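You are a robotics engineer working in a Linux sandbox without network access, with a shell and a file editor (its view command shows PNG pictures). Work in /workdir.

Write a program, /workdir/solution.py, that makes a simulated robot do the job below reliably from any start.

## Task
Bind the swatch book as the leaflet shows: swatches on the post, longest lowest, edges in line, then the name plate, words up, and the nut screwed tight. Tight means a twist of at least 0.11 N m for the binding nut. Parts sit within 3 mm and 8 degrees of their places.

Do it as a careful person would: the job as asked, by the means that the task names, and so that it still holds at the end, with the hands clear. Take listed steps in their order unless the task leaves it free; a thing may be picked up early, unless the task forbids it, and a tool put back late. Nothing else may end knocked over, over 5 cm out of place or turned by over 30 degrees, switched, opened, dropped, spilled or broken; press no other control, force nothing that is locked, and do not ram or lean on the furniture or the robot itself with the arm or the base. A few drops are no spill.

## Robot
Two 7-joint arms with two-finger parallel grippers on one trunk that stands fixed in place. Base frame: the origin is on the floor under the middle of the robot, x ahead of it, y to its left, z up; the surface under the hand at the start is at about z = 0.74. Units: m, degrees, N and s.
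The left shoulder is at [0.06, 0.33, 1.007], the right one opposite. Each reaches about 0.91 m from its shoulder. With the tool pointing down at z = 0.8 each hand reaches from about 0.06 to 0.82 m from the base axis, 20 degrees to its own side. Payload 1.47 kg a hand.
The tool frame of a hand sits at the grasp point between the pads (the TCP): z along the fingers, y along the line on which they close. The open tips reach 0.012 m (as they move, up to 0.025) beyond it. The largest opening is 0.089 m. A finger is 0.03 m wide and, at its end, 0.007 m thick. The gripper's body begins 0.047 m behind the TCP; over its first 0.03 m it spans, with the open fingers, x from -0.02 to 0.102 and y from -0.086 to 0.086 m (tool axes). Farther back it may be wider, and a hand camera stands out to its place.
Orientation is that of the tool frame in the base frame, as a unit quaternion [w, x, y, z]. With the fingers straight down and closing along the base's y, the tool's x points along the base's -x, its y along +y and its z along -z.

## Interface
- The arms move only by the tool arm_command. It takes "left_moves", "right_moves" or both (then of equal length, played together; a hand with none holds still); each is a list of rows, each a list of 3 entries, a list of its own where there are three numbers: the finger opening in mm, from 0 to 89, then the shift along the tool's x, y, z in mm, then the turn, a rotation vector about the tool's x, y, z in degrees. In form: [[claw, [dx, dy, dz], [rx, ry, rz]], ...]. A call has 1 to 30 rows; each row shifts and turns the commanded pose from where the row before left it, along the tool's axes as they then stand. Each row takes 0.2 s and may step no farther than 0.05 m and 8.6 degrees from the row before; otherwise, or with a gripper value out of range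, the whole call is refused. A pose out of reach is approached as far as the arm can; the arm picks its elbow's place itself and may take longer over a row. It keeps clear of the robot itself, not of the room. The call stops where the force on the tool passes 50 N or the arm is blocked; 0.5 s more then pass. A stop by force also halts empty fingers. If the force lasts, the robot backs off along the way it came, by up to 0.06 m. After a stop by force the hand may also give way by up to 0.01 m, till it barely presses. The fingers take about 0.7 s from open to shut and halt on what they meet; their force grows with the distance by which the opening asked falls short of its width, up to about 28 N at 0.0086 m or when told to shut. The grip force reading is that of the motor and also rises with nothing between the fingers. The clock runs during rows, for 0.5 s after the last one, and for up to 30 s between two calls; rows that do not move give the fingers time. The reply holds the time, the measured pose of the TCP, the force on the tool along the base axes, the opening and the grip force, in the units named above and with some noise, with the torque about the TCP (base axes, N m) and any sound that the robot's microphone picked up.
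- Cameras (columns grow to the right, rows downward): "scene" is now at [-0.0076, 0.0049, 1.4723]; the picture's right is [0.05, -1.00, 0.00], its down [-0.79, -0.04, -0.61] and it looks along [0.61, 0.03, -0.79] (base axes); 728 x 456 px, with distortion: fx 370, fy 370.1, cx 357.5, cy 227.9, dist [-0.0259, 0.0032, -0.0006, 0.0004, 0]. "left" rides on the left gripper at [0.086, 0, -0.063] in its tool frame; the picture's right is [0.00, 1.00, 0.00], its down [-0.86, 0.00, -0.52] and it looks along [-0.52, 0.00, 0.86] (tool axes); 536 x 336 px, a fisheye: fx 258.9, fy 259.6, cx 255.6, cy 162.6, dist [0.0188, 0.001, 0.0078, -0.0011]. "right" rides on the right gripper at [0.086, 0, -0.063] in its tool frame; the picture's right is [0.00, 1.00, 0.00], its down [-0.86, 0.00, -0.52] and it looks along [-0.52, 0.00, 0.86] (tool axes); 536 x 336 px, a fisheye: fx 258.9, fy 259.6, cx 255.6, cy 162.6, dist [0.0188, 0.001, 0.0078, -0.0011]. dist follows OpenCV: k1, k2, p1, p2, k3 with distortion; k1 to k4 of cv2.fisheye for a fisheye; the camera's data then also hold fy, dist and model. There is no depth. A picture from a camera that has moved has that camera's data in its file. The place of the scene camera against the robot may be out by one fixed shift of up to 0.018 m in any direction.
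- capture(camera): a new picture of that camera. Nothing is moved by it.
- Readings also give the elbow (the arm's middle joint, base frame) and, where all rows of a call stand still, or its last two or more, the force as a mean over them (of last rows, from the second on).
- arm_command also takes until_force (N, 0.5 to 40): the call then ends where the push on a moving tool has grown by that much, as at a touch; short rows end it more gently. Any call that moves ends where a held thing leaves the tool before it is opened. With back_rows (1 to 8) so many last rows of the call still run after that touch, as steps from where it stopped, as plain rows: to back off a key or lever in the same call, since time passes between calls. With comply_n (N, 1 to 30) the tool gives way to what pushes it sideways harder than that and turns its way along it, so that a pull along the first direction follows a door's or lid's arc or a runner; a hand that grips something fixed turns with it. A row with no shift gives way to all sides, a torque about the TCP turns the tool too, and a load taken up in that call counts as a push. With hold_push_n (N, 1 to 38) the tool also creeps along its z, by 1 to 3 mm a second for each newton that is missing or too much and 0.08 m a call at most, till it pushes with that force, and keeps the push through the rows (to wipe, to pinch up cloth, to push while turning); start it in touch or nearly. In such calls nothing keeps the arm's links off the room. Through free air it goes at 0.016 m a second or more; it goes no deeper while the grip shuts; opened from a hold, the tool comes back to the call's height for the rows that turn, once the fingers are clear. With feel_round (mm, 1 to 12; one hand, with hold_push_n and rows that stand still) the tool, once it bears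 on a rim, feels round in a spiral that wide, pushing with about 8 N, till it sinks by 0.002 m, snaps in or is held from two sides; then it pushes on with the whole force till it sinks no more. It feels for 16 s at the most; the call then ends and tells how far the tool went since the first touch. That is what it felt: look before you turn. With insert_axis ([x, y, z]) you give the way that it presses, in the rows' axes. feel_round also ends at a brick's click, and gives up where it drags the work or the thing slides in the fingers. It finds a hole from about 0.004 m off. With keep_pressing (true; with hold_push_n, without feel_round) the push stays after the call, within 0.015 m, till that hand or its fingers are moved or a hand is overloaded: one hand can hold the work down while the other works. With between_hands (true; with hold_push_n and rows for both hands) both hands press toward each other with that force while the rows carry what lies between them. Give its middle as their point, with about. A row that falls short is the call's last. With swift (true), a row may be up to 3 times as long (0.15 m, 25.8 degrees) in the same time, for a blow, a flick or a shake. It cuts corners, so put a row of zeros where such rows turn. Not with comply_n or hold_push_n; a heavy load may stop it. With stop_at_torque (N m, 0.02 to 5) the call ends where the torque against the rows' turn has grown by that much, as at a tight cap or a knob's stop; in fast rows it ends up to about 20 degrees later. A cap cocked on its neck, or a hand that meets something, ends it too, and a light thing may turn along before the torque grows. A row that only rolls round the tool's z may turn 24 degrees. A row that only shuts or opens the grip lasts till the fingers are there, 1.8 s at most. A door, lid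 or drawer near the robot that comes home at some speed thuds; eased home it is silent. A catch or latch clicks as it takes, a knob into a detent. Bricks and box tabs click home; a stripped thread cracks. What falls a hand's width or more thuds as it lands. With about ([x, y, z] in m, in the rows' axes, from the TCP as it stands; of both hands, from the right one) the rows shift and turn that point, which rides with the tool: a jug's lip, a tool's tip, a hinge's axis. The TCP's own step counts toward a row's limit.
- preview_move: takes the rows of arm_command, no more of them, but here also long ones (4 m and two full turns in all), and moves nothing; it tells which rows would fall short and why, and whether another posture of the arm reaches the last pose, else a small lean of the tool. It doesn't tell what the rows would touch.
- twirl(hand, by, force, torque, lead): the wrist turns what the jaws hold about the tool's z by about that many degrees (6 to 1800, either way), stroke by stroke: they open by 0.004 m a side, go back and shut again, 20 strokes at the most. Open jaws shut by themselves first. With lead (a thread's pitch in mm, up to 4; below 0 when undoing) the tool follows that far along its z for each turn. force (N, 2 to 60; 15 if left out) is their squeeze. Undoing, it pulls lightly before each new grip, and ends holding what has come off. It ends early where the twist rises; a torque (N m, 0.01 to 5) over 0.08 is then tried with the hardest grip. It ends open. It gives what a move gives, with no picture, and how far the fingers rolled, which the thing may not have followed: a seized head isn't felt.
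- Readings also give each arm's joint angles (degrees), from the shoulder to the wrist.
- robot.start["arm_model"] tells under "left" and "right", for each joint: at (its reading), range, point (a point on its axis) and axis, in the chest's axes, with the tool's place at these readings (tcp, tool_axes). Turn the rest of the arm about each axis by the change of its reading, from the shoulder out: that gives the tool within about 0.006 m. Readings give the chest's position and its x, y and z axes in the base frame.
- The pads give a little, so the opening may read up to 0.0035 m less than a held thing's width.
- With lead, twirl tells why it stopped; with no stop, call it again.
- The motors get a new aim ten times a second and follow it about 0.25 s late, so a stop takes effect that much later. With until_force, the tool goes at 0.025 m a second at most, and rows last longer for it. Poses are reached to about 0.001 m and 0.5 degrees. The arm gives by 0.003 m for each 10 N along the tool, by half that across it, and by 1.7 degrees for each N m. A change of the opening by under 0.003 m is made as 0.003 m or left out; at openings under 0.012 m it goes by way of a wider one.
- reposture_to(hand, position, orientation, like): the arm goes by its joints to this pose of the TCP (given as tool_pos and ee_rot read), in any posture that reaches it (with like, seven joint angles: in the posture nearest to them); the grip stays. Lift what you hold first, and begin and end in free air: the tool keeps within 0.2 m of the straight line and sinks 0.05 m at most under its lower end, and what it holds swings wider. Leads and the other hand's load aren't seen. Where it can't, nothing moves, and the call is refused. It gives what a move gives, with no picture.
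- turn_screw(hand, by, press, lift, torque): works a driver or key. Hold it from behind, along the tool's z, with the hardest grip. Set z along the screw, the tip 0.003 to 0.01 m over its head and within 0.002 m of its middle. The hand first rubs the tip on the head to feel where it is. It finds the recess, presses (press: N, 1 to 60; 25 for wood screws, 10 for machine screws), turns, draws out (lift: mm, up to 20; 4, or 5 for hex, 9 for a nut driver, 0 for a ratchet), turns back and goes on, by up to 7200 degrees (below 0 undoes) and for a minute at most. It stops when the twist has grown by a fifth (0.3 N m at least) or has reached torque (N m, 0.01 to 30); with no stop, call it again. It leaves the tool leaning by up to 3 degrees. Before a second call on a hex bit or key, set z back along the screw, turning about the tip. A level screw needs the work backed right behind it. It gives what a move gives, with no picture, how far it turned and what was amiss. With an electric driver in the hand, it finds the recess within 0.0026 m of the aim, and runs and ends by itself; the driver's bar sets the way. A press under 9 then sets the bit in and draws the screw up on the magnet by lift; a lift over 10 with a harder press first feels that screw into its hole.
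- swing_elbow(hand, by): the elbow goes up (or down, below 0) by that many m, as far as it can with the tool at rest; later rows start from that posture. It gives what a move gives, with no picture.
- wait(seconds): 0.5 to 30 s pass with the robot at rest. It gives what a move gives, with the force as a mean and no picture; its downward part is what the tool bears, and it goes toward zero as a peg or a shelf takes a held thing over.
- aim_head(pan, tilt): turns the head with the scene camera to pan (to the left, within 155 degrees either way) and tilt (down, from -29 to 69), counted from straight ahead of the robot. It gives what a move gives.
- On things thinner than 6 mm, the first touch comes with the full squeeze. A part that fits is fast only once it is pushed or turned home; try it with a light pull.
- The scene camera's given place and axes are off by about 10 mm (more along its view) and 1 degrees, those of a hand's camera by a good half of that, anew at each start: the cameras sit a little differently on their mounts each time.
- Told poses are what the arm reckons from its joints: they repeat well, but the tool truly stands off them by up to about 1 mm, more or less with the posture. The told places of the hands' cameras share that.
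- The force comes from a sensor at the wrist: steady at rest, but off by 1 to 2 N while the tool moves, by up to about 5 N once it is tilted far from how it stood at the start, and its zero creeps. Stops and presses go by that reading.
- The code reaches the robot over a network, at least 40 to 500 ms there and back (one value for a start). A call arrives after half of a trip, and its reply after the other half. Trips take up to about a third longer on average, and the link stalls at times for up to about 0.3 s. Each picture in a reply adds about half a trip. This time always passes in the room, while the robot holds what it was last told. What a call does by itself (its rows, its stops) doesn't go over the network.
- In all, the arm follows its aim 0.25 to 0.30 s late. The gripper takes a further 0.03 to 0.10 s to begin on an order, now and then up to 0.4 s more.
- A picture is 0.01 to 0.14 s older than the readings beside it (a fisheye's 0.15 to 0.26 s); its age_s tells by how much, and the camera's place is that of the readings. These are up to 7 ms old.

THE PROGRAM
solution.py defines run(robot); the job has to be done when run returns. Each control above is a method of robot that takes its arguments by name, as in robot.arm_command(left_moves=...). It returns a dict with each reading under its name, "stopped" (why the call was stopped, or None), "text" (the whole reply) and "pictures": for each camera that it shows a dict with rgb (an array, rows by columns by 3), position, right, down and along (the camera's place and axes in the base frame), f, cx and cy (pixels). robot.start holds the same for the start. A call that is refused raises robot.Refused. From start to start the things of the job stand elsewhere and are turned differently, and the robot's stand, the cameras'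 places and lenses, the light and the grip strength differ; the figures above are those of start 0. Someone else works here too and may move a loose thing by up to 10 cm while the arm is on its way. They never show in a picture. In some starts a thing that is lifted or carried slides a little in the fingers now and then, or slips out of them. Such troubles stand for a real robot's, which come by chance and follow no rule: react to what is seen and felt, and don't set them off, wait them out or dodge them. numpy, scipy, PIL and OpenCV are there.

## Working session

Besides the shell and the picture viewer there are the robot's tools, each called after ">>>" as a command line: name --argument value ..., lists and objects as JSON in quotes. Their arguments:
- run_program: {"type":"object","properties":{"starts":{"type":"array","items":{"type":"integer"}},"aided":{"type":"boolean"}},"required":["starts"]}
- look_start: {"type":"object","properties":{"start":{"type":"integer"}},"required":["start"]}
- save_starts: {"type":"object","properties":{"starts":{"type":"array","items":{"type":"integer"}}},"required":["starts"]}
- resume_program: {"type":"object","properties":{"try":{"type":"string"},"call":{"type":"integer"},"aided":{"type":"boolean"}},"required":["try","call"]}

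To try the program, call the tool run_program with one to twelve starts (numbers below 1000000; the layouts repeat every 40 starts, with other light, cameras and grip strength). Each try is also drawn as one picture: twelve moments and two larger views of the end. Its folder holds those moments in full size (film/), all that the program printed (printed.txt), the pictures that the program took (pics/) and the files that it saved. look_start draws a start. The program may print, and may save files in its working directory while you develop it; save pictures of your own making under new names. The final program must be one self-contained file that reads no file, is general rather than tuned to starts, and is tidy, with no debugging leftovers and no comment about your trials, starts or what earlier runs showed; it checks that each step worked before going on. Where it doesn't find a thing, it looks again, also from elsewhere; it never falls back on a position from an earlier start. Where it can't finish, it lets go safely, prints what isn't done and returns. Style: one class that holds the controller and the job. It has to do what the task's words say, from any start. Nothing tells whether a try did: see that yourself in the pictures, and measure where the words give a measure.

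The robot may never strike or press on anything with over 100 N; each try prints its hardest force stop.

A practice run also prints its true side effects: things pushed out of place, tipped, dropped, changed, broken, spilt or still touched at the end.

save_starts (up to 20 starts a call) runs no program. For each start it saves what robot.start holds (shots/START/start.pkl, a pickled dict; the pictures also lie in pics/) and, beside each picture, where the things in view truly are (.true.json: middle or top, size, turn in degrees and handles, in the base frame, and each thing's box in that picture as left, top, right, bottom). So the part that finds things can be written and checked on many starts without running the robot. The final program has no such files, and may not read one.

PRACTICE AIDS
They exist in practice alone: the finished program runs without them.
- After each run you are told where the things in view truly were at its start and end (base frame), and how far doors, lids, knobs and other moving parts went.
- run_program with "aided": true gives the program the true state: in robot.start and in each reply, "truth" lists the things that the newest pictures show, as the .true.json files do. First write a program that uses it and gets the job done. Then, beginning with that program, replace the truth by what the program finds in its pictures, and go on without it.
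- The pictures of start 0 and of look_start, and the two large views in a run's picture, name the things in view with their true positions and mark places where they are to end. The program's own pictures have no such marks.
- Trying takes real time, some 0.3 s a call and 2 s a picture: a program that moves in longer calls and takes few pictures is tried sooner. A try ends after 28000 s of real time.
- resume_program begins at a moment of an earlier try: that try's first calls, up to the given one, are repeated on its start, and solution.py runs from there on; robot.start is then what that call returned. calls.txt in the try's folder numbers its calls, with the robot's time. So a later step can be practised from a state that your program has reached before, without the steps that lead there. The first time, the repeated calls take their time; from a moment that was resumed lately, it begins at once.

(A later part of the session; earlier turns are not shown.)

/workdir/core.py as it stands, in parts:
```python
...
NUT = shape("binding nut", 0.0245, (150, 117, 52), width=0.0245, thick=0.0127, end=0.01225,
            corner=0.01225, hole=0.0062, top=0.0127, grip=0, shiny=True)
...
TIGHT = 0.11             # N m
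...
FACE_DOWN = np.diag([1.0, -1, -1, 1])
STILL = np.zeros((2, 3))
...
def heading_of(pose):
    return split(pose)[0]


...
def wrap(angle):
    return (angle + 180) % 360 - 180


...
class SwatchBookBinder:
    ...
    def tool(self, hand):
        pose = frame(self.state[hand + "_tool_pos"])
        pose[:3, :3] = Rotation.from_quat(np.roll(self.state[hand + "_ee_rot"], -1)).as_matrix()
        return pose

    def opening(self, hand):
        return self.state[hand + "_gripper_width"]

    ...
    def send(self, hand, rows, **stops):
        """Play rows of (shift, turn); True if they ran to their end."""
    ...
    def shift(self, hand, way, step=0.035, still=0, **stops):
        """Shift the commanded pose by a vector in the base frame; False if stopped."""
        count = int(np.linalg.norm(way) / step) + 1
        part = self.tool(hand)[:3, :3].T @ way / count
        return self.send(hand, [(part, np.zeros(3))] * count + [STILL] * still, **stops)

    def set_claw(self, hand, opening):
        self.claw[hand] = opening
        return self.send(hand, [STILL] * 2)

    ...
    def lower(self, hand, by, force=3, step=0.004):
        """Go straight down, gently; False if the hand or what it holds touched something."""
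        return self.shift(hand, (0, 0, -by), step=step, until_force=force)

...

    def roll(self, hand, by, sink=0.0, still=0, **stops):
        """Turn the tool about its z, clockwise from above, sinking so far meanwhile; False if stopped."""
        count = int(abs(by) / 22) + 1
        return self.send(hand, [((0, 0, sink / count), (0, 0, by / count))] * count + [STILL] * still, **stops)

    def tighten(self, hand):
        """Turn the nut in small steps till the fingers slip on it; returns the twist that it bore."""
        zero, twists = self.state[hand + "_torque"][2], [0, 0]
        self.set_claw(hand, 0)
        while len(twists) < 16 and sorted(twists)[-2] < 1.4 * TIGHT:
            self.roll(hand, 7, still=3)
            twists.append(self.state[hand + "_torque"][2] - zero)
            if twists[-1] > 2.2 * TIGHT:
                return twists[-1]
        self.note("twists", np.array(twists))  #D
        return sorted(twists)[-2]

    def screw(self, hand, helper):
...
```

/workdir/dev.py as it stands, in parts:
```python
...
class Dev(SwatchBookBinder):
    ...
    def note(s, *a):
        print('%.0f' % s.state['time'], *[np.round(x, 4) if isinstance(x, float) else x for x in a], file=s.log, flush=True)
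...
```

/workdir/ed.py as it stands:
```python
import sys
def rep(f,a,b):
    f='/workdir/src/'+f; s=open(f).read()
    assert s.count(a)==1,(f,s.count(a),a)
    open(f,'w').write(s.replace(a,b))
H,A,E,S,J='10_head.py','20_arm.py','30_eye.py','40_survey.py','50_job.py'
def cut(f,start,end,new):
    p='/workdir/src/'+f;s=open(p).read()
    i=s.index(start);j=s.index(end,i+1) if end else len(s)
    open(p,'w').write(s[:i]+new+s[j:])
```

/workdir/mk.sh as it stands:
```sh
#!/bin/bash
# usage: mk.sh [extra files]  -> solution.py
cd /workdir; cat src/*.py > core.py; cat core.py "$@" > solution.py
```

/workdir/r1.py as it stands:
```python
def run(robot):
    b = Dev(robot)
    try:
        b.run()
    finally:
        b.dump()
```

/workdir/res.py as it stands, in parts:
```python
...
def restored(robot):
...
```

```bash
cd /workdir; head -22 runs/034_start60/printed.txt | cut -c1-220
```

```text
start [0.01, -0.03, -0.01] 0.0335 0.1 [('board', -100.0), ('g nut', -75.0)]
[-0.02, -0.04, -0.02, 0.0]
open [-0.01, -0.01, -0.01, -0.01, -0.01, -0.02, -0.01, -0.01, -0.01, -0.01] [('board', -100.0), ('g nut', -62.0)]
wait [-0.01, -0.01, -0.02]
wait [-0.03, -0.02, -0.02]
wait [-0.02, -0.03, -0.01]
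shut [0.0, 0.0, 0.0] 0.0242 25.3 [('board', -100.0), ('g nut', -62.0)]
0 -171 [0.02, 0.01, 0.02] 0.017 0.0242 26.4 [0.1, 3.7, -0.2] [('board', -101.0), ('g nut', -66.0)]
1 -175 [0.02, 0.02, 0.03] 0.023 0.0242 25.9 [-0.1, 2.6, -0.2] [('board', -101.0), ('g nut', -70.0)]
2 -179 [0.01, 0.01, 0.01] 0.010 0.0242 25.7 [0.3, 3.8, -0.2] [('board', -101.0), ('g nut', -74.0)]
3 177 [0.02, 0.01, 0.01] 0.013 0.0242 25.7 [0.0, 3.6, -0.3] [('board', -101.0), ('g nut', -78.0)]
4 173 [0.04, 0.03, 0.02] 0.030 0.0242 25.8 [0.9, 2.9, -0.2] [('board', -100.0), ('g nut', -82.0)]
5 169 [0.02, 0.01, 0.02] 0.017 0.0242 26.1 [0.8, 3.4, -0.1] [('board', -101.0), ('g nut', -86.0)]
6 165 [0.03, 0.01, 0.04] 0.027 0.0242 26.0 [0.6, 2.9, -0.4] [('board', -101.0), ('g nut', -90.0)]
7 161 [0.04, 0.05, 0.04] 0.043 0.0242 25.7 [1.1, 3.2, -0.1] [('board', -101.0), ('g nut', -93.0)]
8 157 [0.07, 0.02, 0.05] 0.047 0.0242 25.7 [1.8, 2.8, -0.3] [('board', -101.0), ('g nut', -97.0)]
9 153 [0.07, 0.02, 0.07] 0.053 0.0246 26.0 [0.6, 2.7, -0.2] [('board', -101.0), ('g nut', -101.0)]
10 149 [0.1, 0.08, 0.07] 0.083 0.0246 26.6 [0.7, 3.0, -0.4] [('board', -101.0), ('g nut', -104.0)]
11 145 [0.13, 0.09, 0.1] 0.107 0.0246 25.4 [1.1, 2.5, -0.4] [('board', -101.0), ('g nut', -107.0)]
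12 141 [0.12, 0.1, 0.07] 0.097 0.0246 25.7 [0.8, 2.7, -0.3] [('board', -101.0), ('g nut', -110.0)]
13 137 [0.19, 0.09, 0.11] 0.130 0.0246 26.8 [0.9, 2.7, -0.4] [('board', -101.0), ('g nut', -113.0)]
14 133 [0.12, 0.08, 0.05] 0.083 0.025 26.6 [0.3, 3.2, -0.4] [('board', -101.0), ('g nut', -113.0)]
```

```bash
cd /workdir; cat > x_tw.py <<'E'
def run(robot):
    b=restored(robot)
    hand,helper='left','right'
    b.claw[hand]=0;b.claw[helper]=0
    def nut():
        T=robot.capture(camera=hand).get('truth') or []
        return [(x['name'][-5:],x['yaw']) for x in T if x['name'] in('binding nut','back board')]
    def st(t): print(t,'%.0f'%heading_of(b.tool(hand)@FACE_DOWN),b.tool(hand)[2,3],b.state[hand+'_torque'],b.opening(hand),b.state[hand+'_gripper_force'],b.state[hand+'_contact_force'],b.state['stopped'],nut())
    def turn(by,step,**k):
        n=int(by/step); b.send(hand,[((0,0,0),(0,0,step))]*n,**k); return n*step
    def back(by):
        b.set_claw(hand,NUT.width+0.009); b.roll(hand,-by); b.set_claw(hand,0)
    st('start');b.set_claw(hand,0)
    for step in (2,2,5,10,22,22):
        a=turn(60 if step<5 else 110,step); st('step %d'%step); back(a)
    # the stop tells the torque reached on the way
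    for tq in (0.1,0.13,0.16,0.2,0.25):
        h=heading_of(b.tool(hand)@FACE_DOWN)
        turn(90,5,stop_at_torque=tq); st('tq %.2f'%tq); back(wrap(h-heading_of(b.tool(hand)@FACE_DOWN)))
    b.set_claw(hand,NUT.width+0.009); b.shift(hand,(0,0,-0.003),still=1); b.set_claw(hand,0); st('deeper')
    for step in (5,22):
        a=turn(110,step); st('deep step %d'%step); back(a)
    b.set_claw(hand,NUT.width+0.009); b.shift(hand,(0,0,0.03),still=1); b.set_claw(hand,0.012)
    b.lower(hand,0.03,step=0.002); st('top')
    b.send(hand,[STILL]*3,hold_push_n=20); st('press')
    for i in range(6):
        b.send(hand,[((0,0,0),(0,0,5))]*2+[STILL]*2,hold_push_n=20); st('top turn')
    b.shift(hand,(0,0,0.03)); st('end')
E
python3 res.py 033_start60 44 x_tw.py
```

```text
call 297 hand left run/bind/screw stacked 10
```

>>> resume_program --try "033_start60" --call 358 --aided true

```text
start 60: the program ran to its end; ended at 884 s after 92 calls; force stops 0; side effects: sw back is still touched; picture: runs/035_start60/film.png
truly, at the start (base frame, m): back board middle [0.571, 0.038, 0.762], turned -100.0 degrees; leather swatch middle [0.608, -0.153, 0.758], turned -88.0 degrees; leather swatch middle [0.54, 0.25, 0.758], turned -95.0 degrees; leather swatch middle [0.452, -0.158, 0.758], turned -88.0 degrees; leather swatch middle [0.695, 0.237, 0.758], turned -95.0 degrees; leather swatch middle [0.462, 0.257, 0.758], turned -95.0 degrees; leather swatch middle [0.686, -0.15, 0.758], turned -88.0 degrees; leather swatch middle [0.617, 0.244, 0.758], turned -95.0 degrees; leather swatch middle [0.53, -0.155, 0.758], turned -88.0 degrees; name plate middle [0.475, 0.056, 0.758], turned -101.0 degrees; binding nut middle [0.405, 0.036, 0.746], turned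 -113.0 degrees; plate block middle [0.475, 0.056, 0.748], turned -101.0 degrees; swatch rest middle [0.579, 0.247, 0.748], turned -95.0 degrees; swatch rest middle [0.569, -0.154, 0.748], turned -88.0 degrees; brown mailer left inner wall middle [0.54, -0.391, 0.741], turned to 0.0 degrees (shut 90.0, open 0.0); brown mailer left wall top middle [0.54, -0.425, 0.741], turned to 0.0 degrees (shut 90.0, open 0.0)
truly, at the end (base frame, m): back board middle [0.573, 0.039, 0.762], turned -100.0 degrees; leather swatch middle [0.575, 0.048, 0.746], turned -101.0 degrees; leather swatch middle [0.575, 0.054, 0.749], turned -100.0 degrees; leather swatch middle [0.576, 0.061, 0.752], turned -100.0 degrees; leather swatch middle [0.578, 0.067, 0.755], turned -100.0 degrees; leather swatch middle [0.579, 0.074, 0.758], turned -100.0 degrees; leather swatch middle [0.58, 0.08, 0.761], turned -100.0 degrees; leather swatch middle [0.581, 0.087, 0.764], turned -100.0 degrees; leather swatch middle [0.582, 0.093, 0.767], turned -100.0 degrees; name plate middle [0.584, 0.099, 0.771], turned -101.0 degrees; binding nut middle [0.585, 0.108, 0.779], turned -177.0 degrees; swatch rest middle [0.569, -0.154, 0.748], turned -88.0 degrees; plate block middle [0.475, 0.056, 0.748], turned -101.0 degrees; swatch rest middle [0.578, 0.247, 0.748], turned -95.0 degrees; leaflet middle [0.865, 0.131, 0.873], turned -88.0 degrees; brown mailer left inner wall middle [0.54, -0.391, 0.741], turned to 0.0 degrees (shut 90.0, open 0.0)
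truly, parts that move: brown mailer left inner wall turns from 90 (shut) to 0 (open) degrees: 0 at the start, 0 to 0 on the way, 0 at the end; brown mailer left wall top turns from 90 (shut) to 0 (open) degrees: 0 at the start, 0 to 0 on the way, 0 at the end
(left hand): the torque grew by the amount asked; the commanded pose is now the measured one [('board', -100.0), ('g nut', -176.0)]
tq 0.13 139 0.8028 [0.0, -0.01, -0.17] 0.0242 25.9 [0.2, -0.2, -0.3] stopped in row 3 (left hand): the torque grew by the amount asked; the commanded pose is now the measured one [('board', -100.0), ('g nut', -176.0)]
tq 0.16 138 0.8025 [0.04, 0.01, 0.02] 0.0242 25.7 [0.9, -0.3, -0.2] stopped in row 3 (left hand): the torque grew by the amount asked; the commanded pose is now the measured one [('board', -100.0), ('g nut', -176.0)]
tq 0.20 137 0.8026 [-0.03, -0.04, -0.09] 0.0246 25.3 [0.0, 0.5, 0.0] stopped in row 3 (left hand): the torque grew by the amount asked; the commanded pose is now the measured one [('board', -100.0), ('g nut', -176.0)]
tq 0.25 136 0.8026 [0.03, 0.0, 0.01] 0.0246 25.9 [0.9, 0.1, -0.3] stopped in row 3 (left hand): the torque grew by the amount asked; the commanded pose is now the measured one [('board', -100.0), ('g nut', -177.0)]
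deeper 142 0.8001 [-0.03, -0.04, -0.11] 0.0246 25.1 [0.0, -0.5, -0.2] None [('board', -100.0), ('g nut', -177.0)]
deep step 5 33 0.8003 [0.0, -0.04, 0.11] 0.025 26.1 [0.3, -0.4, -0.4] None [('board', -100.0), ('g nut', -176.0)]
deep step 22 32 0.7989 [-0.03, 0.0, -0.06] 0.025 25.8 [-1.3, -2.6, -0.3] None [('board', -100.0), ('g nut', -176.0)]
top 142 0.811 [-0.02, -0.03, -0.01] 0.0117 0.1 [-0.2, -0.1, 0.0] stopped in row 12 (left hand): the force on the tool changed by as much as was asked; the commanded pose now lies on the row's line, as far along as the tool got [('board', -100.0), ('g nut', -176.0)]
press 142 0.8107 [0.08, 0.34, -0.02] 0.0117 0.2 [-8.5, 4.0, 20.4] None [('board', -100.0), ('g nut', -177.0)]
top turn 133 0.8107 [0.0, 0.32, 0.0] 0.0121 1.0 [-4.2, 0.0, 18.1] None [('board', -100.0), ('g nut', -177.0)]
top turn 123 0.8108 [-0.02, 0.31, 0.02] 0.0121 0.6 [-2.8, -1.4, 18.6] None [('board', -100.0), ('g nut', -177.0)]
top turn 113 0.8109 [0.01, 0.32, 0.06] 0.0121 1.7 [-2.9, -4.3, 18.1] None [('board', -100.0), ('g nut', -177.0)]
top turn 102 0.811 [0.01, 0.32, 0.1] 0.0125 2.1 [-4.2, -6.1, 19.3] None [('board', -100.0), ('g nut', -177.0)]
top turn 92 0.811 [0.09, 0.36, 0.19] 0.0125 2.7 [-6.4, -6.2, 20.2] None [('board', -100.0), ('g nut', -177.0)]
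top turn 82 0.811 [0.13, 0.38, 0.19] 0.0129 2.8 [-8.1, -6.4, 20.6] None [('board', -100.0), ('g nut', -177.0)]
end 82 0.8262 [0.01, -0.02, -0.01] 0.0117 0.0 [-0.2, -0.3, -0.5] None [('board', -100.0), ('g nut', -177.0)]
```

```bash
cd /workdir; cut -c1-220 runs/035_start60/printed.txt
```

```text
start 142 0.8027 [0.01, -0.03, -0.01] 0.0335 0.1 [-0.2, -0.3, 0.1] None [('board', -100.0), ('g nut', -75.0)]
step 2 82 0.8026 [0.0, -0.03, -0.04] 0.0246 26.0 [1.2, -0.2, -0.2] None [('board', -100.0), ('g nut', -177.0)]
step 2 82 0.8028 [-0.04, -0.04, 0.0] 0.0246 25.8 [0.6, -0.1, 0.0] None [('board', -100.0), ('g nut', -177.0)]
step 5 32 0.8026 [-0.07, -0.06, 0.11] 0.025 26.4 [0.8, -0.5, -0.2] None [('board', -100.0), ('g nut', -177.0)]
step 10 32 0.8029 [0.06, 0.0, 0.07] 0.025 25.7 [0.0, -0.1, 0.0] None [('board', -100.0), ('g nut', -177.0)]
step 22 32 0.803 [0.04, -0.03, -0.02] 0.025 25.6 [0.2, -1.8, -0.2] None [('board', -100.0), ('g nut', -177.0)]
step 22 32 0.803 [0.0, -0.03, 0.04] 0.025 25.9 [-1.4, -0.2, 0.6] None [('board', -100.0), ('g nut', -177.0)]
tq 0.10 139 0.8027 [0.07, -0.05, -0.17] 0.0242 25.5 [-0.7, -0.1, -0.3] stopped in row 2 (left hand): the torque grew by the amount asked; the commanded pose is now the measured one [('board', -100.0), ('g nut', -176.0)]
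tq 0.13 139 0.8028 [0.0, -0.01, -0.17] 0.0242 25.9 [0.2, -0.2, -0.3] stopped in row 3 (left hand): the torque grew by the amount asked; the commanded pose is now the measured one [('board', -100.0), ('g nut', -176.0)]
tq 0.16 138 0.8025 [0.04, 0.01, 0.02] 0.0242 25.7 [0.9, -0.3, -0.2] stopped in row 3 (left hand): the torque grew by the amount asked; the commanded pose is now the measured one [('board', -100.0), ('g nut', -176.0)]
tq 0.20 137 0.8026 [-0.03, -0.04, -0.09] 0.0246 25.3 [0.0, 0.5, 0.0] stopped in row 3 (left hand): the torque grew by the amount asked; the commanded pose is now the measured one [('board', -100.0), ('g nut', -176.0)]
tq 0.25 136 0.8026 [0.03, 0.0, 0.01] 0.0246 25.9 [0.9, 0.1, -0.3] stopped in row 3 (left hand): the torque grew by the amount asked; the commanded pose is now the measured one [('board', -100.0), ('g nut', -177.0)]
deeper 142 0.8001 [-0.03, -0.04, -0.11] 0.0246 25.1 [0.0, -0.5, -0.2] None [('board', -100.0), ('g nut', -177.0)]
deep step 5 33 0.8003 [0.0, -0.04, 0.11] 0.025 26.1 [0.3, -0.4, -0.4] None [('board', -100.0), ('g nut', -176.0)]
deep step 22 32 0.7989 [-0.03, 0.0, -0.06] 0.025 25.8 [-1.3, -2.6, -0.3] None [('board', -100.0), ('g nut', -176.0)]
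top 142 0.811 [-0.02, -0.03, -0.01] 0.0117 0.1 [-0.2, -0.1, 0.0] stopped in row 12 (left hand): the force on the tool changed by as much as was asked; the commanded pose now lies on the row's line, as far along as the to
press 142 0.8107 [0.08, 0.34, -0.02] 0.0117 0.2 [-8.5, 4.0, 20.4] None [('board', -100.0), ('g nut', -177.0)]
top turn 133 0.8107 [0.0, 0.32, 0.0] 0.0121 1.0 [-4.2, 0.0, 18.1] None [('board', -100.0), ('g nut', -177.0)]
top turn 123 0.8108 [-0.02, 0.31, 0.02] 0.0121 0.6 [-2.8, -1.4, 18.6] None [('board', -100.0), ('g nut', -177.0)]
top turn 113 0.8109 [0.01, 0.32, 0.06] 0.0121 1.7 [-2.9, -4.3, 18.1] None [('board', -100.0), ('g nut', -177.0)]
top turn 102 0.811 [0.01, 0.32, 0.1] 0.0125 2.1 [-4.2, -6.1, 19.3] None [('board', -100.0), ('g nut', -177.0)]
top turn 92 0.811 [0.09, 0.36, 0.19] 0.0125 2.7 [-6.4, -6.2, 20.2] None [('board', -100.0), ('g nut', -177.0)]
top turn 82 0.811 [0.13, 0.38, 0.19] 0.0129 2.8 [-8.1, -6.4, 20.6] None [('board', -100.0), ('g nut', -177.0)]
end 82 0.8262 [0.01, -0.02, -0.01] 0.0117 0.0 [-0.2, -0.3, -0.5] None [('board', -100.0), ('g nut', -177.0)]
```

```bash
cd /workdir; cat > x_tw.py <<'E'
def run(robot):
    b=restored(robot)
    hand,helper='left','right'
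    b.claw[hand]=0;b.claw[helper]=0
    def nut():
        T=robot.capture(camera=hand).get('truth') or []
        return [(x['name'][-5:],x['yaw'],x['size']) for x in T if x['name'] in('binding nut',)]
    def st(t): print(t,'%.0f'%heading_of(b.tool(hand)@FACE_DOWN),b.tool(hand)[2,3],b.state[hand+'_torque'],b.opening(hand),b.state[hand+'_gripper_force'],b.state[hand+'_contact_force'],bool(b.state['stopped']),nut())
    def turn(by,step,**k):
        n=int(abs(by)/step); b.send(hand,[((0,0,0),(0,0,step*np.sign(by)))]*n,**k); return n*step
    def back(by):
        b.set_claw(hand,NUT.width+0.009); b.roll(hand,-by); b.set_claw(hand,0)
    st('start');b.set_claw(hand,0);st('shut')
    for i in range(12):
        turn(6,2); st('fw')
    b.set_claw(hand,NUT.width+0.009); st('open'); b.set_claw(hand,0); st('shut')
    for i in range(14):
        turn(-4,2); st('bw')
E
python3 res.py 033_start60 44 x_tw.py
```

```text
call 297 hand left run/bind/screw stacked 10
```

>>> resume_program --try "033_start60" --call 358 --aided true

```text
start 60: the program ran to its end; ended at 800 s after 59 calls; force stops 0; side effects: sw back is still touched; sw nut is still touched; picture: runs/036_start60/film.png
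truly, at the start (base frame, m): back board middle [0.571, 0.038, 0.762], turned -100.0 degrees; leather swatch middle [0.608, -0.153, 0.758], turned -88.0 degrees; leather swatch middle [0.54, 0.25, 0.758], turned -95.0 degrees; leather swatch middle [0.452, -0.158, 0.758], turned -88.0 degrees; leather swatch middle [0.695, 0.237, 0.758], turned -95.0 degrees; leather swatch middle [0.462, 0.257, 0.758], turned -95.0 degrees; leather swatch middle [0.686, -0.15, 0.758], turned -88.0 degrees; leather swatch middle [0.617, 0.244, 0.758], turned -95.0 degrees; leather swatch middle [0.53, -0.155, 0.758], turned -88.0 degrees; name plate middle [0.475, 0.056, 0.758], turned -101.0 degrees; binding nut middle [0.405, 0.036, 0.746], turned -113.0 degrees; plate block middle [0.475, 0.056, 0.748], turned -101.0 degrees; swatch rest middle [0.579, 0.247, 0.748], turned -95.0 degrees; swatch rest middle [0.569, -0.154, 0.748], turned -88.0 degrees; brown mailer left inner wall middle [0.54, -0.391, 0.741], turned to 0.0 degrees (shut 90.0, open 0.0); brown mailer left wall top middle [0.54, -0.425, 0.741], turned to 0.0 degrees (shut 90.0, open 0.0)
truly, at the end (base frame, m): back board middle [0.573, 0.039, 0.762], turned -100.0 degrees; leather swatch middle [0.574, 0.048, 0.746], turned -100.0 degrees; leather swatch middle [0.575, 0.054, 0.749], turned -100.0 degrees; leather swatch middle [0.576, 0.061, 0.752], turned -100.0 degrees; leather swatch middle [0.577, 0.067, 0.755], turned -100.0 degrees; leather swatch middle [0.578, 0.074, 0.758], turned -100.0 degrees; leather swatch middle [0.58, 0.08, 0.761], turned -100.0 degrees; leather swatch middle [0.581, 0.087, 0.764], turned -100.0 degrees; leather swatch middle [0.582, 0.093, 0.767], turned -100.0 degrees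; name plate middle [0.583, 0.1, 0.771], turned -100.0 degrees; binding nut middle [0.585, 0.108, 0.779], turned -72.0 degrees; swatch rest middle [0.569, -0.154, 0.748], turned -88.0 degrees; plate block middle [0.475, 0.056, 0.748], turned -101.0 degrees; swatch rest middle [0.578, 0.247, 0.748], turned -95.0 degrees; leaflet middle [0.865, 0.131, 0.873], turned -88.0 degrees; brown mailer left inner wall middle [0.54, -0.391, 0.741], turned to 0.0 degrees (shut 90.0, open 0.0)
truly, parts that move: brown mailer left inner wall turns from 90 (shut) to 0 (open) degrees: 0 at the start, 0 to 0 on the way, 0 at the end; brown mailer left wall top turns from 90 (shut) to 0 (open) degrees: 0 at the start, 0 to 0 on the way, 0 at the end
-106.0, [0.025, 0.025, 0.013])]
fw 100 0.8027 [-0.01, -0.07, 0.02] 0.025 26.1 [0.8, 1.1, -0.1] False [('g nut', -106.0, [0.025, 0.025, 0.013])]
fw 94 0.8027 [-0.05, -0.05, -0.02] 0.0246 26.2 [1.0, -1.6, -0.1] False [('g nut', -106.0, [0.025, 0.025, 0.013])]
fw 88 0.8028 [-0.04, -0.03, 0.16] 0.0246 26.1 [0.8, -0.5, -0.1] False [('g nut', -106.0, [0.025, 0.025, 0.013])]
fw 82 0.8028 [0.03, -0.05, 0.2] 0.0246 25.9 [0.7, 0.3, -0.4] False [('g nut', -109.0, [0.025, 0.025, 0.013])]
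fw 76 0.8028 [0.02, -0.03, 0.19] 0.025 25.9 [0.9, -0.2, -0.1] False [('g nut', -112.0, [0.025, 0.025, 0.013])]
fw 70 0.8028 [0.0, -0.04, 0.12] 0.025 25.6 [0.7, -0.6, 0.0] False [('g nut', -113.0, [0.025, 0.025, 0.013])]
open 70 0.8027 [-0.01, -0.03, -0.01] 0.0339 0.0 [-0.2, 0.0, -0.2] False [('g nut', -113.0, [0.025, 0.025, 0.013])]
shut 70 0.8027 [0.03, 0.08, 0.04] 0.025 25.5 [0.2, -0.2, -0.1] False [('g nut', -112.0, [0.025, 0.025, 0.013])]
bw 74 0.8027 [0.04, 0.0, -0.05] 0.025 26.1 [-1.3, 1.6, -0.2] False [('g nut', -112.0, [0.025, 0.025, 0.013])]
bw 78 0.8026 [0.01, -0.02, -0.01] 0.0246 25.5 [0.8, 0.1, -0.2] False [('g nut', -112.0, [0.025, 0.025, 0.013])]
bw 82 0.8027 [-0.01, 0.02, -0.12] 0.0242 25.6 [0.9, -0.5, -0.2] False [('g nut', -112.0, [0.025, 0.025, 0.013])]
bw 86 0.8026 [0.0, 0.03, -0.23] 0.0246 25.9 [0.0, -0.2, -0.1] False [('g nut', -112.0, [0.025, 0.025, 0.013])]
bw 89 0.8026 [0.02, -0.03, -0.23] 0.0246 26.0 [-2.5, 0.9, 0.1] False [('g nut', -108.0, [0.025, 0.025, 0.013])]
bw 93 0.8026 [0.03, 0.02, -0.19] 0.0246 25.6 [-0.2, -0.2, -0.1] False [('g nut', -104.0, [0.025, 0.025, 0.013])]
bw 98 0.8026 [-0.02, -0.02, -0.17] 0.0246 25.4 [0.4, -0.4, -0.2] False [('g nut', -100.0, [0.025, 0.025, 0.013])]
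bw 102 0.8027 [0.06, -0.03, -0.13] 0.0246 25.5 [0.7, 0.1, -0.1] False [('g nut', -96.0, [0.025, 0.025, 0.013])]
bw 106 0.8027 [-0.06, 0.01, -0.06] 0.0246 26.1 [0.3, -0.6, -0.1] False [('g nut', -92.0, [0.025, 0.025, 0.013])]
bw 110 0.8027 [-0.02, 0.07, -0.03] 0.0246 25.9 [-2.1, 0.1, 0.1] False [('g nut', -88.0, [0.025, 0.025, 0.013])]
bw 114 0.8027 [0.03, -0.02, -0.08] 0.0246 26.2 [0.4, -0.5, -0.4] False [('g nut', -84.0, [0.025, 0.025, 0.013])]
bw 118 0.8027 [-0.04, -0.01, -0.06] 0.0246 26.1 [0.5, -0.3, -0.3] False [('g nut', -80.0, [0.025, 0.025, 0.013])]
bw 122 0.8027 [-0.06, 0.04, -0.02] 0.0246 26.2 [0.5, 0.0, -0.3] False [('g nut', -76.0, [0.025, 0.025, 0.013])]
bw 126 0.8027 [-0.03, 0.0, -0.05] 0.0246 26.2 [0.7, -0.3, 0.0] False [('g nut', -72.0, [0.025, 0.025, 0.013])]
```

```bash
cd /workdir; cut -c1-220 runs/036_start60/printed.txt
```

```text
start 142 0.8027 [0.01, -0.03, -0.01] 0.0335 0.1 [-0.2, -0.3, 0.1] False [('g nut', -75.0, [0.025, 0.025, 0.013])]
shut 142 0.8027 [0.0, -0.06, -0.02] 0.025 26.0 [-0.7, -1.8, 0.4] False [('g nut', -76.0, [0.025, 0.025, 0.013])]
fw 136 0.8027 [-0.08, -0.05, 0.02] 0.025 25.7 [-0.1, -1.1, -0.2] False [('g nut', -82.0, [0.025, 0.025, 0.013])]
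fw 130 0.8027 [-0.03, 0.02, 0.08] 0.025 25.6 [1.0, -0.3, -0.1] False [('g nut', -87.0, [0.025, 0.025, 0.013])]
fw 124 0.8027 [0.04, -0.1, 0.11] 0.025 26.2 [0.8, -0.4, -0.1] False [('g nut', -93.0, [0.025, 0.025, 0.013])]
fw 118 0.8027 [0.0, -0.01, 0.15] 0.025 26.0 [1.3, -0.8, -0.2] False [('g nut', -99.0, [0.025, 0.025, 0.013])]
fw 112 0.8027 [-0.03, -0.01, 0.22] 0.025 26.3 [0.8, 0.1, -0.1] False [('g nut', -105.0, [0.025, 0.025, 0.013])]
fw 106 0.8028 [0.02, 0.01, 0.13] 0.025 25.7 [-0.2, 2.3, 0.0] False [('g nut', -106.0, [0.025, 0.025, 0.013])]
fw 100 0.8027 [-0.01, -0.07, 0.02] 0.025 26.1 [0.8, 1.1, -0.1] False [('g nut', -106.0, [0.025, 0.025, 0.013])]
fw 94 0.8027 [-0.05, -0.05, -0.02] 0.0246 26.2 [1.0, -1.6, -0.1] False [('g nut', -106.0, [0.025, 0.025, 0.013])]
fw 88 0.8028 [-0.04, -0.03, 0.16] 0.0246 26.1 [0.8, -0.5, -0.1] False [('g nut', -106.0, [0.025, 0.025, 0.013])]
fw 82 0.8028 [0.03, -0.05, 0.2] 0.0246 25.9 [0.7, 0.3, -0.4] False [('g nut', -109.0, [0.025, 0.025, 0.013])]
fw 76 0.8028 [0.02, -0.03, 0.19] 0.025 25.9 [0.9, -0.2, -0.1] False [('g nut', -112.0, [0.025, 0.025, 0.013])]
fw 70 0.8028 [0.0, -0.04, 0.12] 0.025 25.6 [0.7, -0.6, 0.0] False [('g nut', -113.0, [0.025, 0.025, 0.013])]
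open 70 0.8027 [-0.01, -0.03, -0.01] 0.0339 0.0 [-0.2, 0.0, -0.2] False [('g nut', -113.0, [0.025, 0.025, 0.013])]
shut 70 0.8027 [0.03, 0.08, 0.04] 0.025 25.5 [0.2, -0.2, -0.1] False [('g nut', -112.0, [0.025, 0.025, 0.013])]
bw 74 0.8027 [0.04, 0.0, -0.05] 0.025 26.1 [-1.3, 1.6, -0.2] False [('g nut', -112.0, [0.025, 0.025, 0.013])]
bw 78 0.8026 [0.01, -0.02, -0.01] 0.0246 25.5 [0.8, 0.1, -0.2] False [('g nut', -112.0, [0.025, 0.025, 0.013])]
bw 82 0.8027 [-0.01, 0.02, -0.12] 0.0242 25.6 [0.9, -0.5, -0.2] False [('g nut', -112.0, [0.025, 0.025, 0.013])]
bw 86 0.8026 [0.0, 0.03, -0.23] 0.0246 25.9 [0.0, -0.2, -0.1] False [('g nut', -112.0, [0.025, 0.025, 0.013])]
bw 89 0.8026 [0.02, -0.03, -0.23] 0.0246 26.0 [-2.5, 0.9, 0.1] False [('g nut', -108.0, [0.025, 0.025, 0.013])]
bw 93 0.8026 [0.03, 0.02, -0.19] 0.0246 25.6 [-0.2, -0.2, -0.1] False [('g nut', -104.0, [0.025, 0.025, 0.013])]
bw 98 0.8026 [-0.02, -0.02, -0.17] 0.0246 25.4 [0.4, -0.4, -0.2] False [('g nut', -100.0, [0.025, 0.025, 0.013])]
bw 102 0.8027 [0.06, -0.03, -0.13] 0.0246 25.5 [0.7, 0.1, -0.1] False [('g nut', -96.0, [0.025, 0.025, 0.013])]
bw 106 0.8027 [-0.06, 0.01, -0.06] 0.0246 26.1 [0.3, -0.6, -0.1] False [('g nut', -92.0, [0.025, 0.025, 0.013])]
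bw 110 0.8027 [-0.02, 0.07, -0.03] 0.0246 25.9 [-2.1, 0.1, 0.1] False [('g nut', -88.0, [0.025, 0.025, 0.013])]
bw 114 0.8027 [0.03, -0.02, -0.08] 0.0246 26.2 [0.4, -0.5, -0.4] False [('g nut', -84.0, [0.025, 0.025, 0.013])]
bw 118 0.8027 [-0.04, -0.01, -0.06] 0.0246 26.1 [0.5, -0.3, -0.3] False [('g nut', -80.0, [0.025, 0.025, 0.013])]
bw 122 0.8027 [-0.06, 0.04, -0.02] 0.0246 26.2 [0.5, 0.0, -0.3] False [('g nut', -76.0, [0.025, 0.025, 0.013])]
bw 126 0.8027 [-0.03, 0.0, -0.05] 0.0246 26.2 [0.7, -0.3, 0.0] False [('g nut', -72.0, [0.025, 0.025, 0.013])]
```

```bash
cd /workdir; python3 - <<'E'
from ed import *
rep(J,"""        while len(twists) < 16 and sorted(twists)[-2] < 1.4 * TIGHT:
            self.roll(hand, 7, still=3)
            twists.append(self.state[hand + "_torque"][2] - zero)
            if twists[-1] > 2.2 * TIGHT:
                return twists[-1]
        self.note("twists", np.array(twists))  #D
        return sorted(twists)[-2]
""","""        while len(twists) < 18 and sorted(twists)[-2] < 1.8 * TIGHT:
            self.roll(hand, 6)
            twists.append(self.state[hand + "_torque"][2] - zero)
            if twists[-1] > 2.6 * TIGHT:
                self.note("twists", np.array(twists))  #D
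                return twists[-1]
        self.note("twists", np.array(twists))  #D
        return sorted(twists)[-2]
""")
rep(J,'''    def roll(self, hand, by, sink=0.0, still=0, **stops):''','''    def roll(self, hand, by, sink=0.0, **stops):''')
rep(J,'''(0, 0, by / count))] * count + [STILL] * still, **stops)''','''(0, 0, by / count))] * count, **stops)''')
rep(J,'''"""Turn the nut in small steps till the fingers slip on it; returns the twist that it bore."""''','''"""Turn the nut in small steps till it is well tight; returns the twist that two readings bear out."""''')
E
./mk.sh dev.py r1.py; cat sum.sh odd.sh
```

```text
#!/bin/bash
for r in "$@"; do echo "== $r"; W=${W:-150} /workdir/lg.sh $r 0 9999 | grep "left the tool\|SHOVE\|NOT \|MISSED\|MOVED\|FAILED\|TEXT\|bound\|twists\|squared" | sed 's/; the commanded pose is now the measured//' | head -${N:-22}; done
#!/bin/bash
for r in "$@"; do echo "== $r"; W=${W:-170} /workdir/lg.sh $r 0 9999 | grep "left the tool\|confirm \|DRAG\|SLID\|NOT \|MISSED\|MOVED\|FAILED\|TEXT\|bound\|twists\|steady\|end real" | head -${N:-22}; done
```

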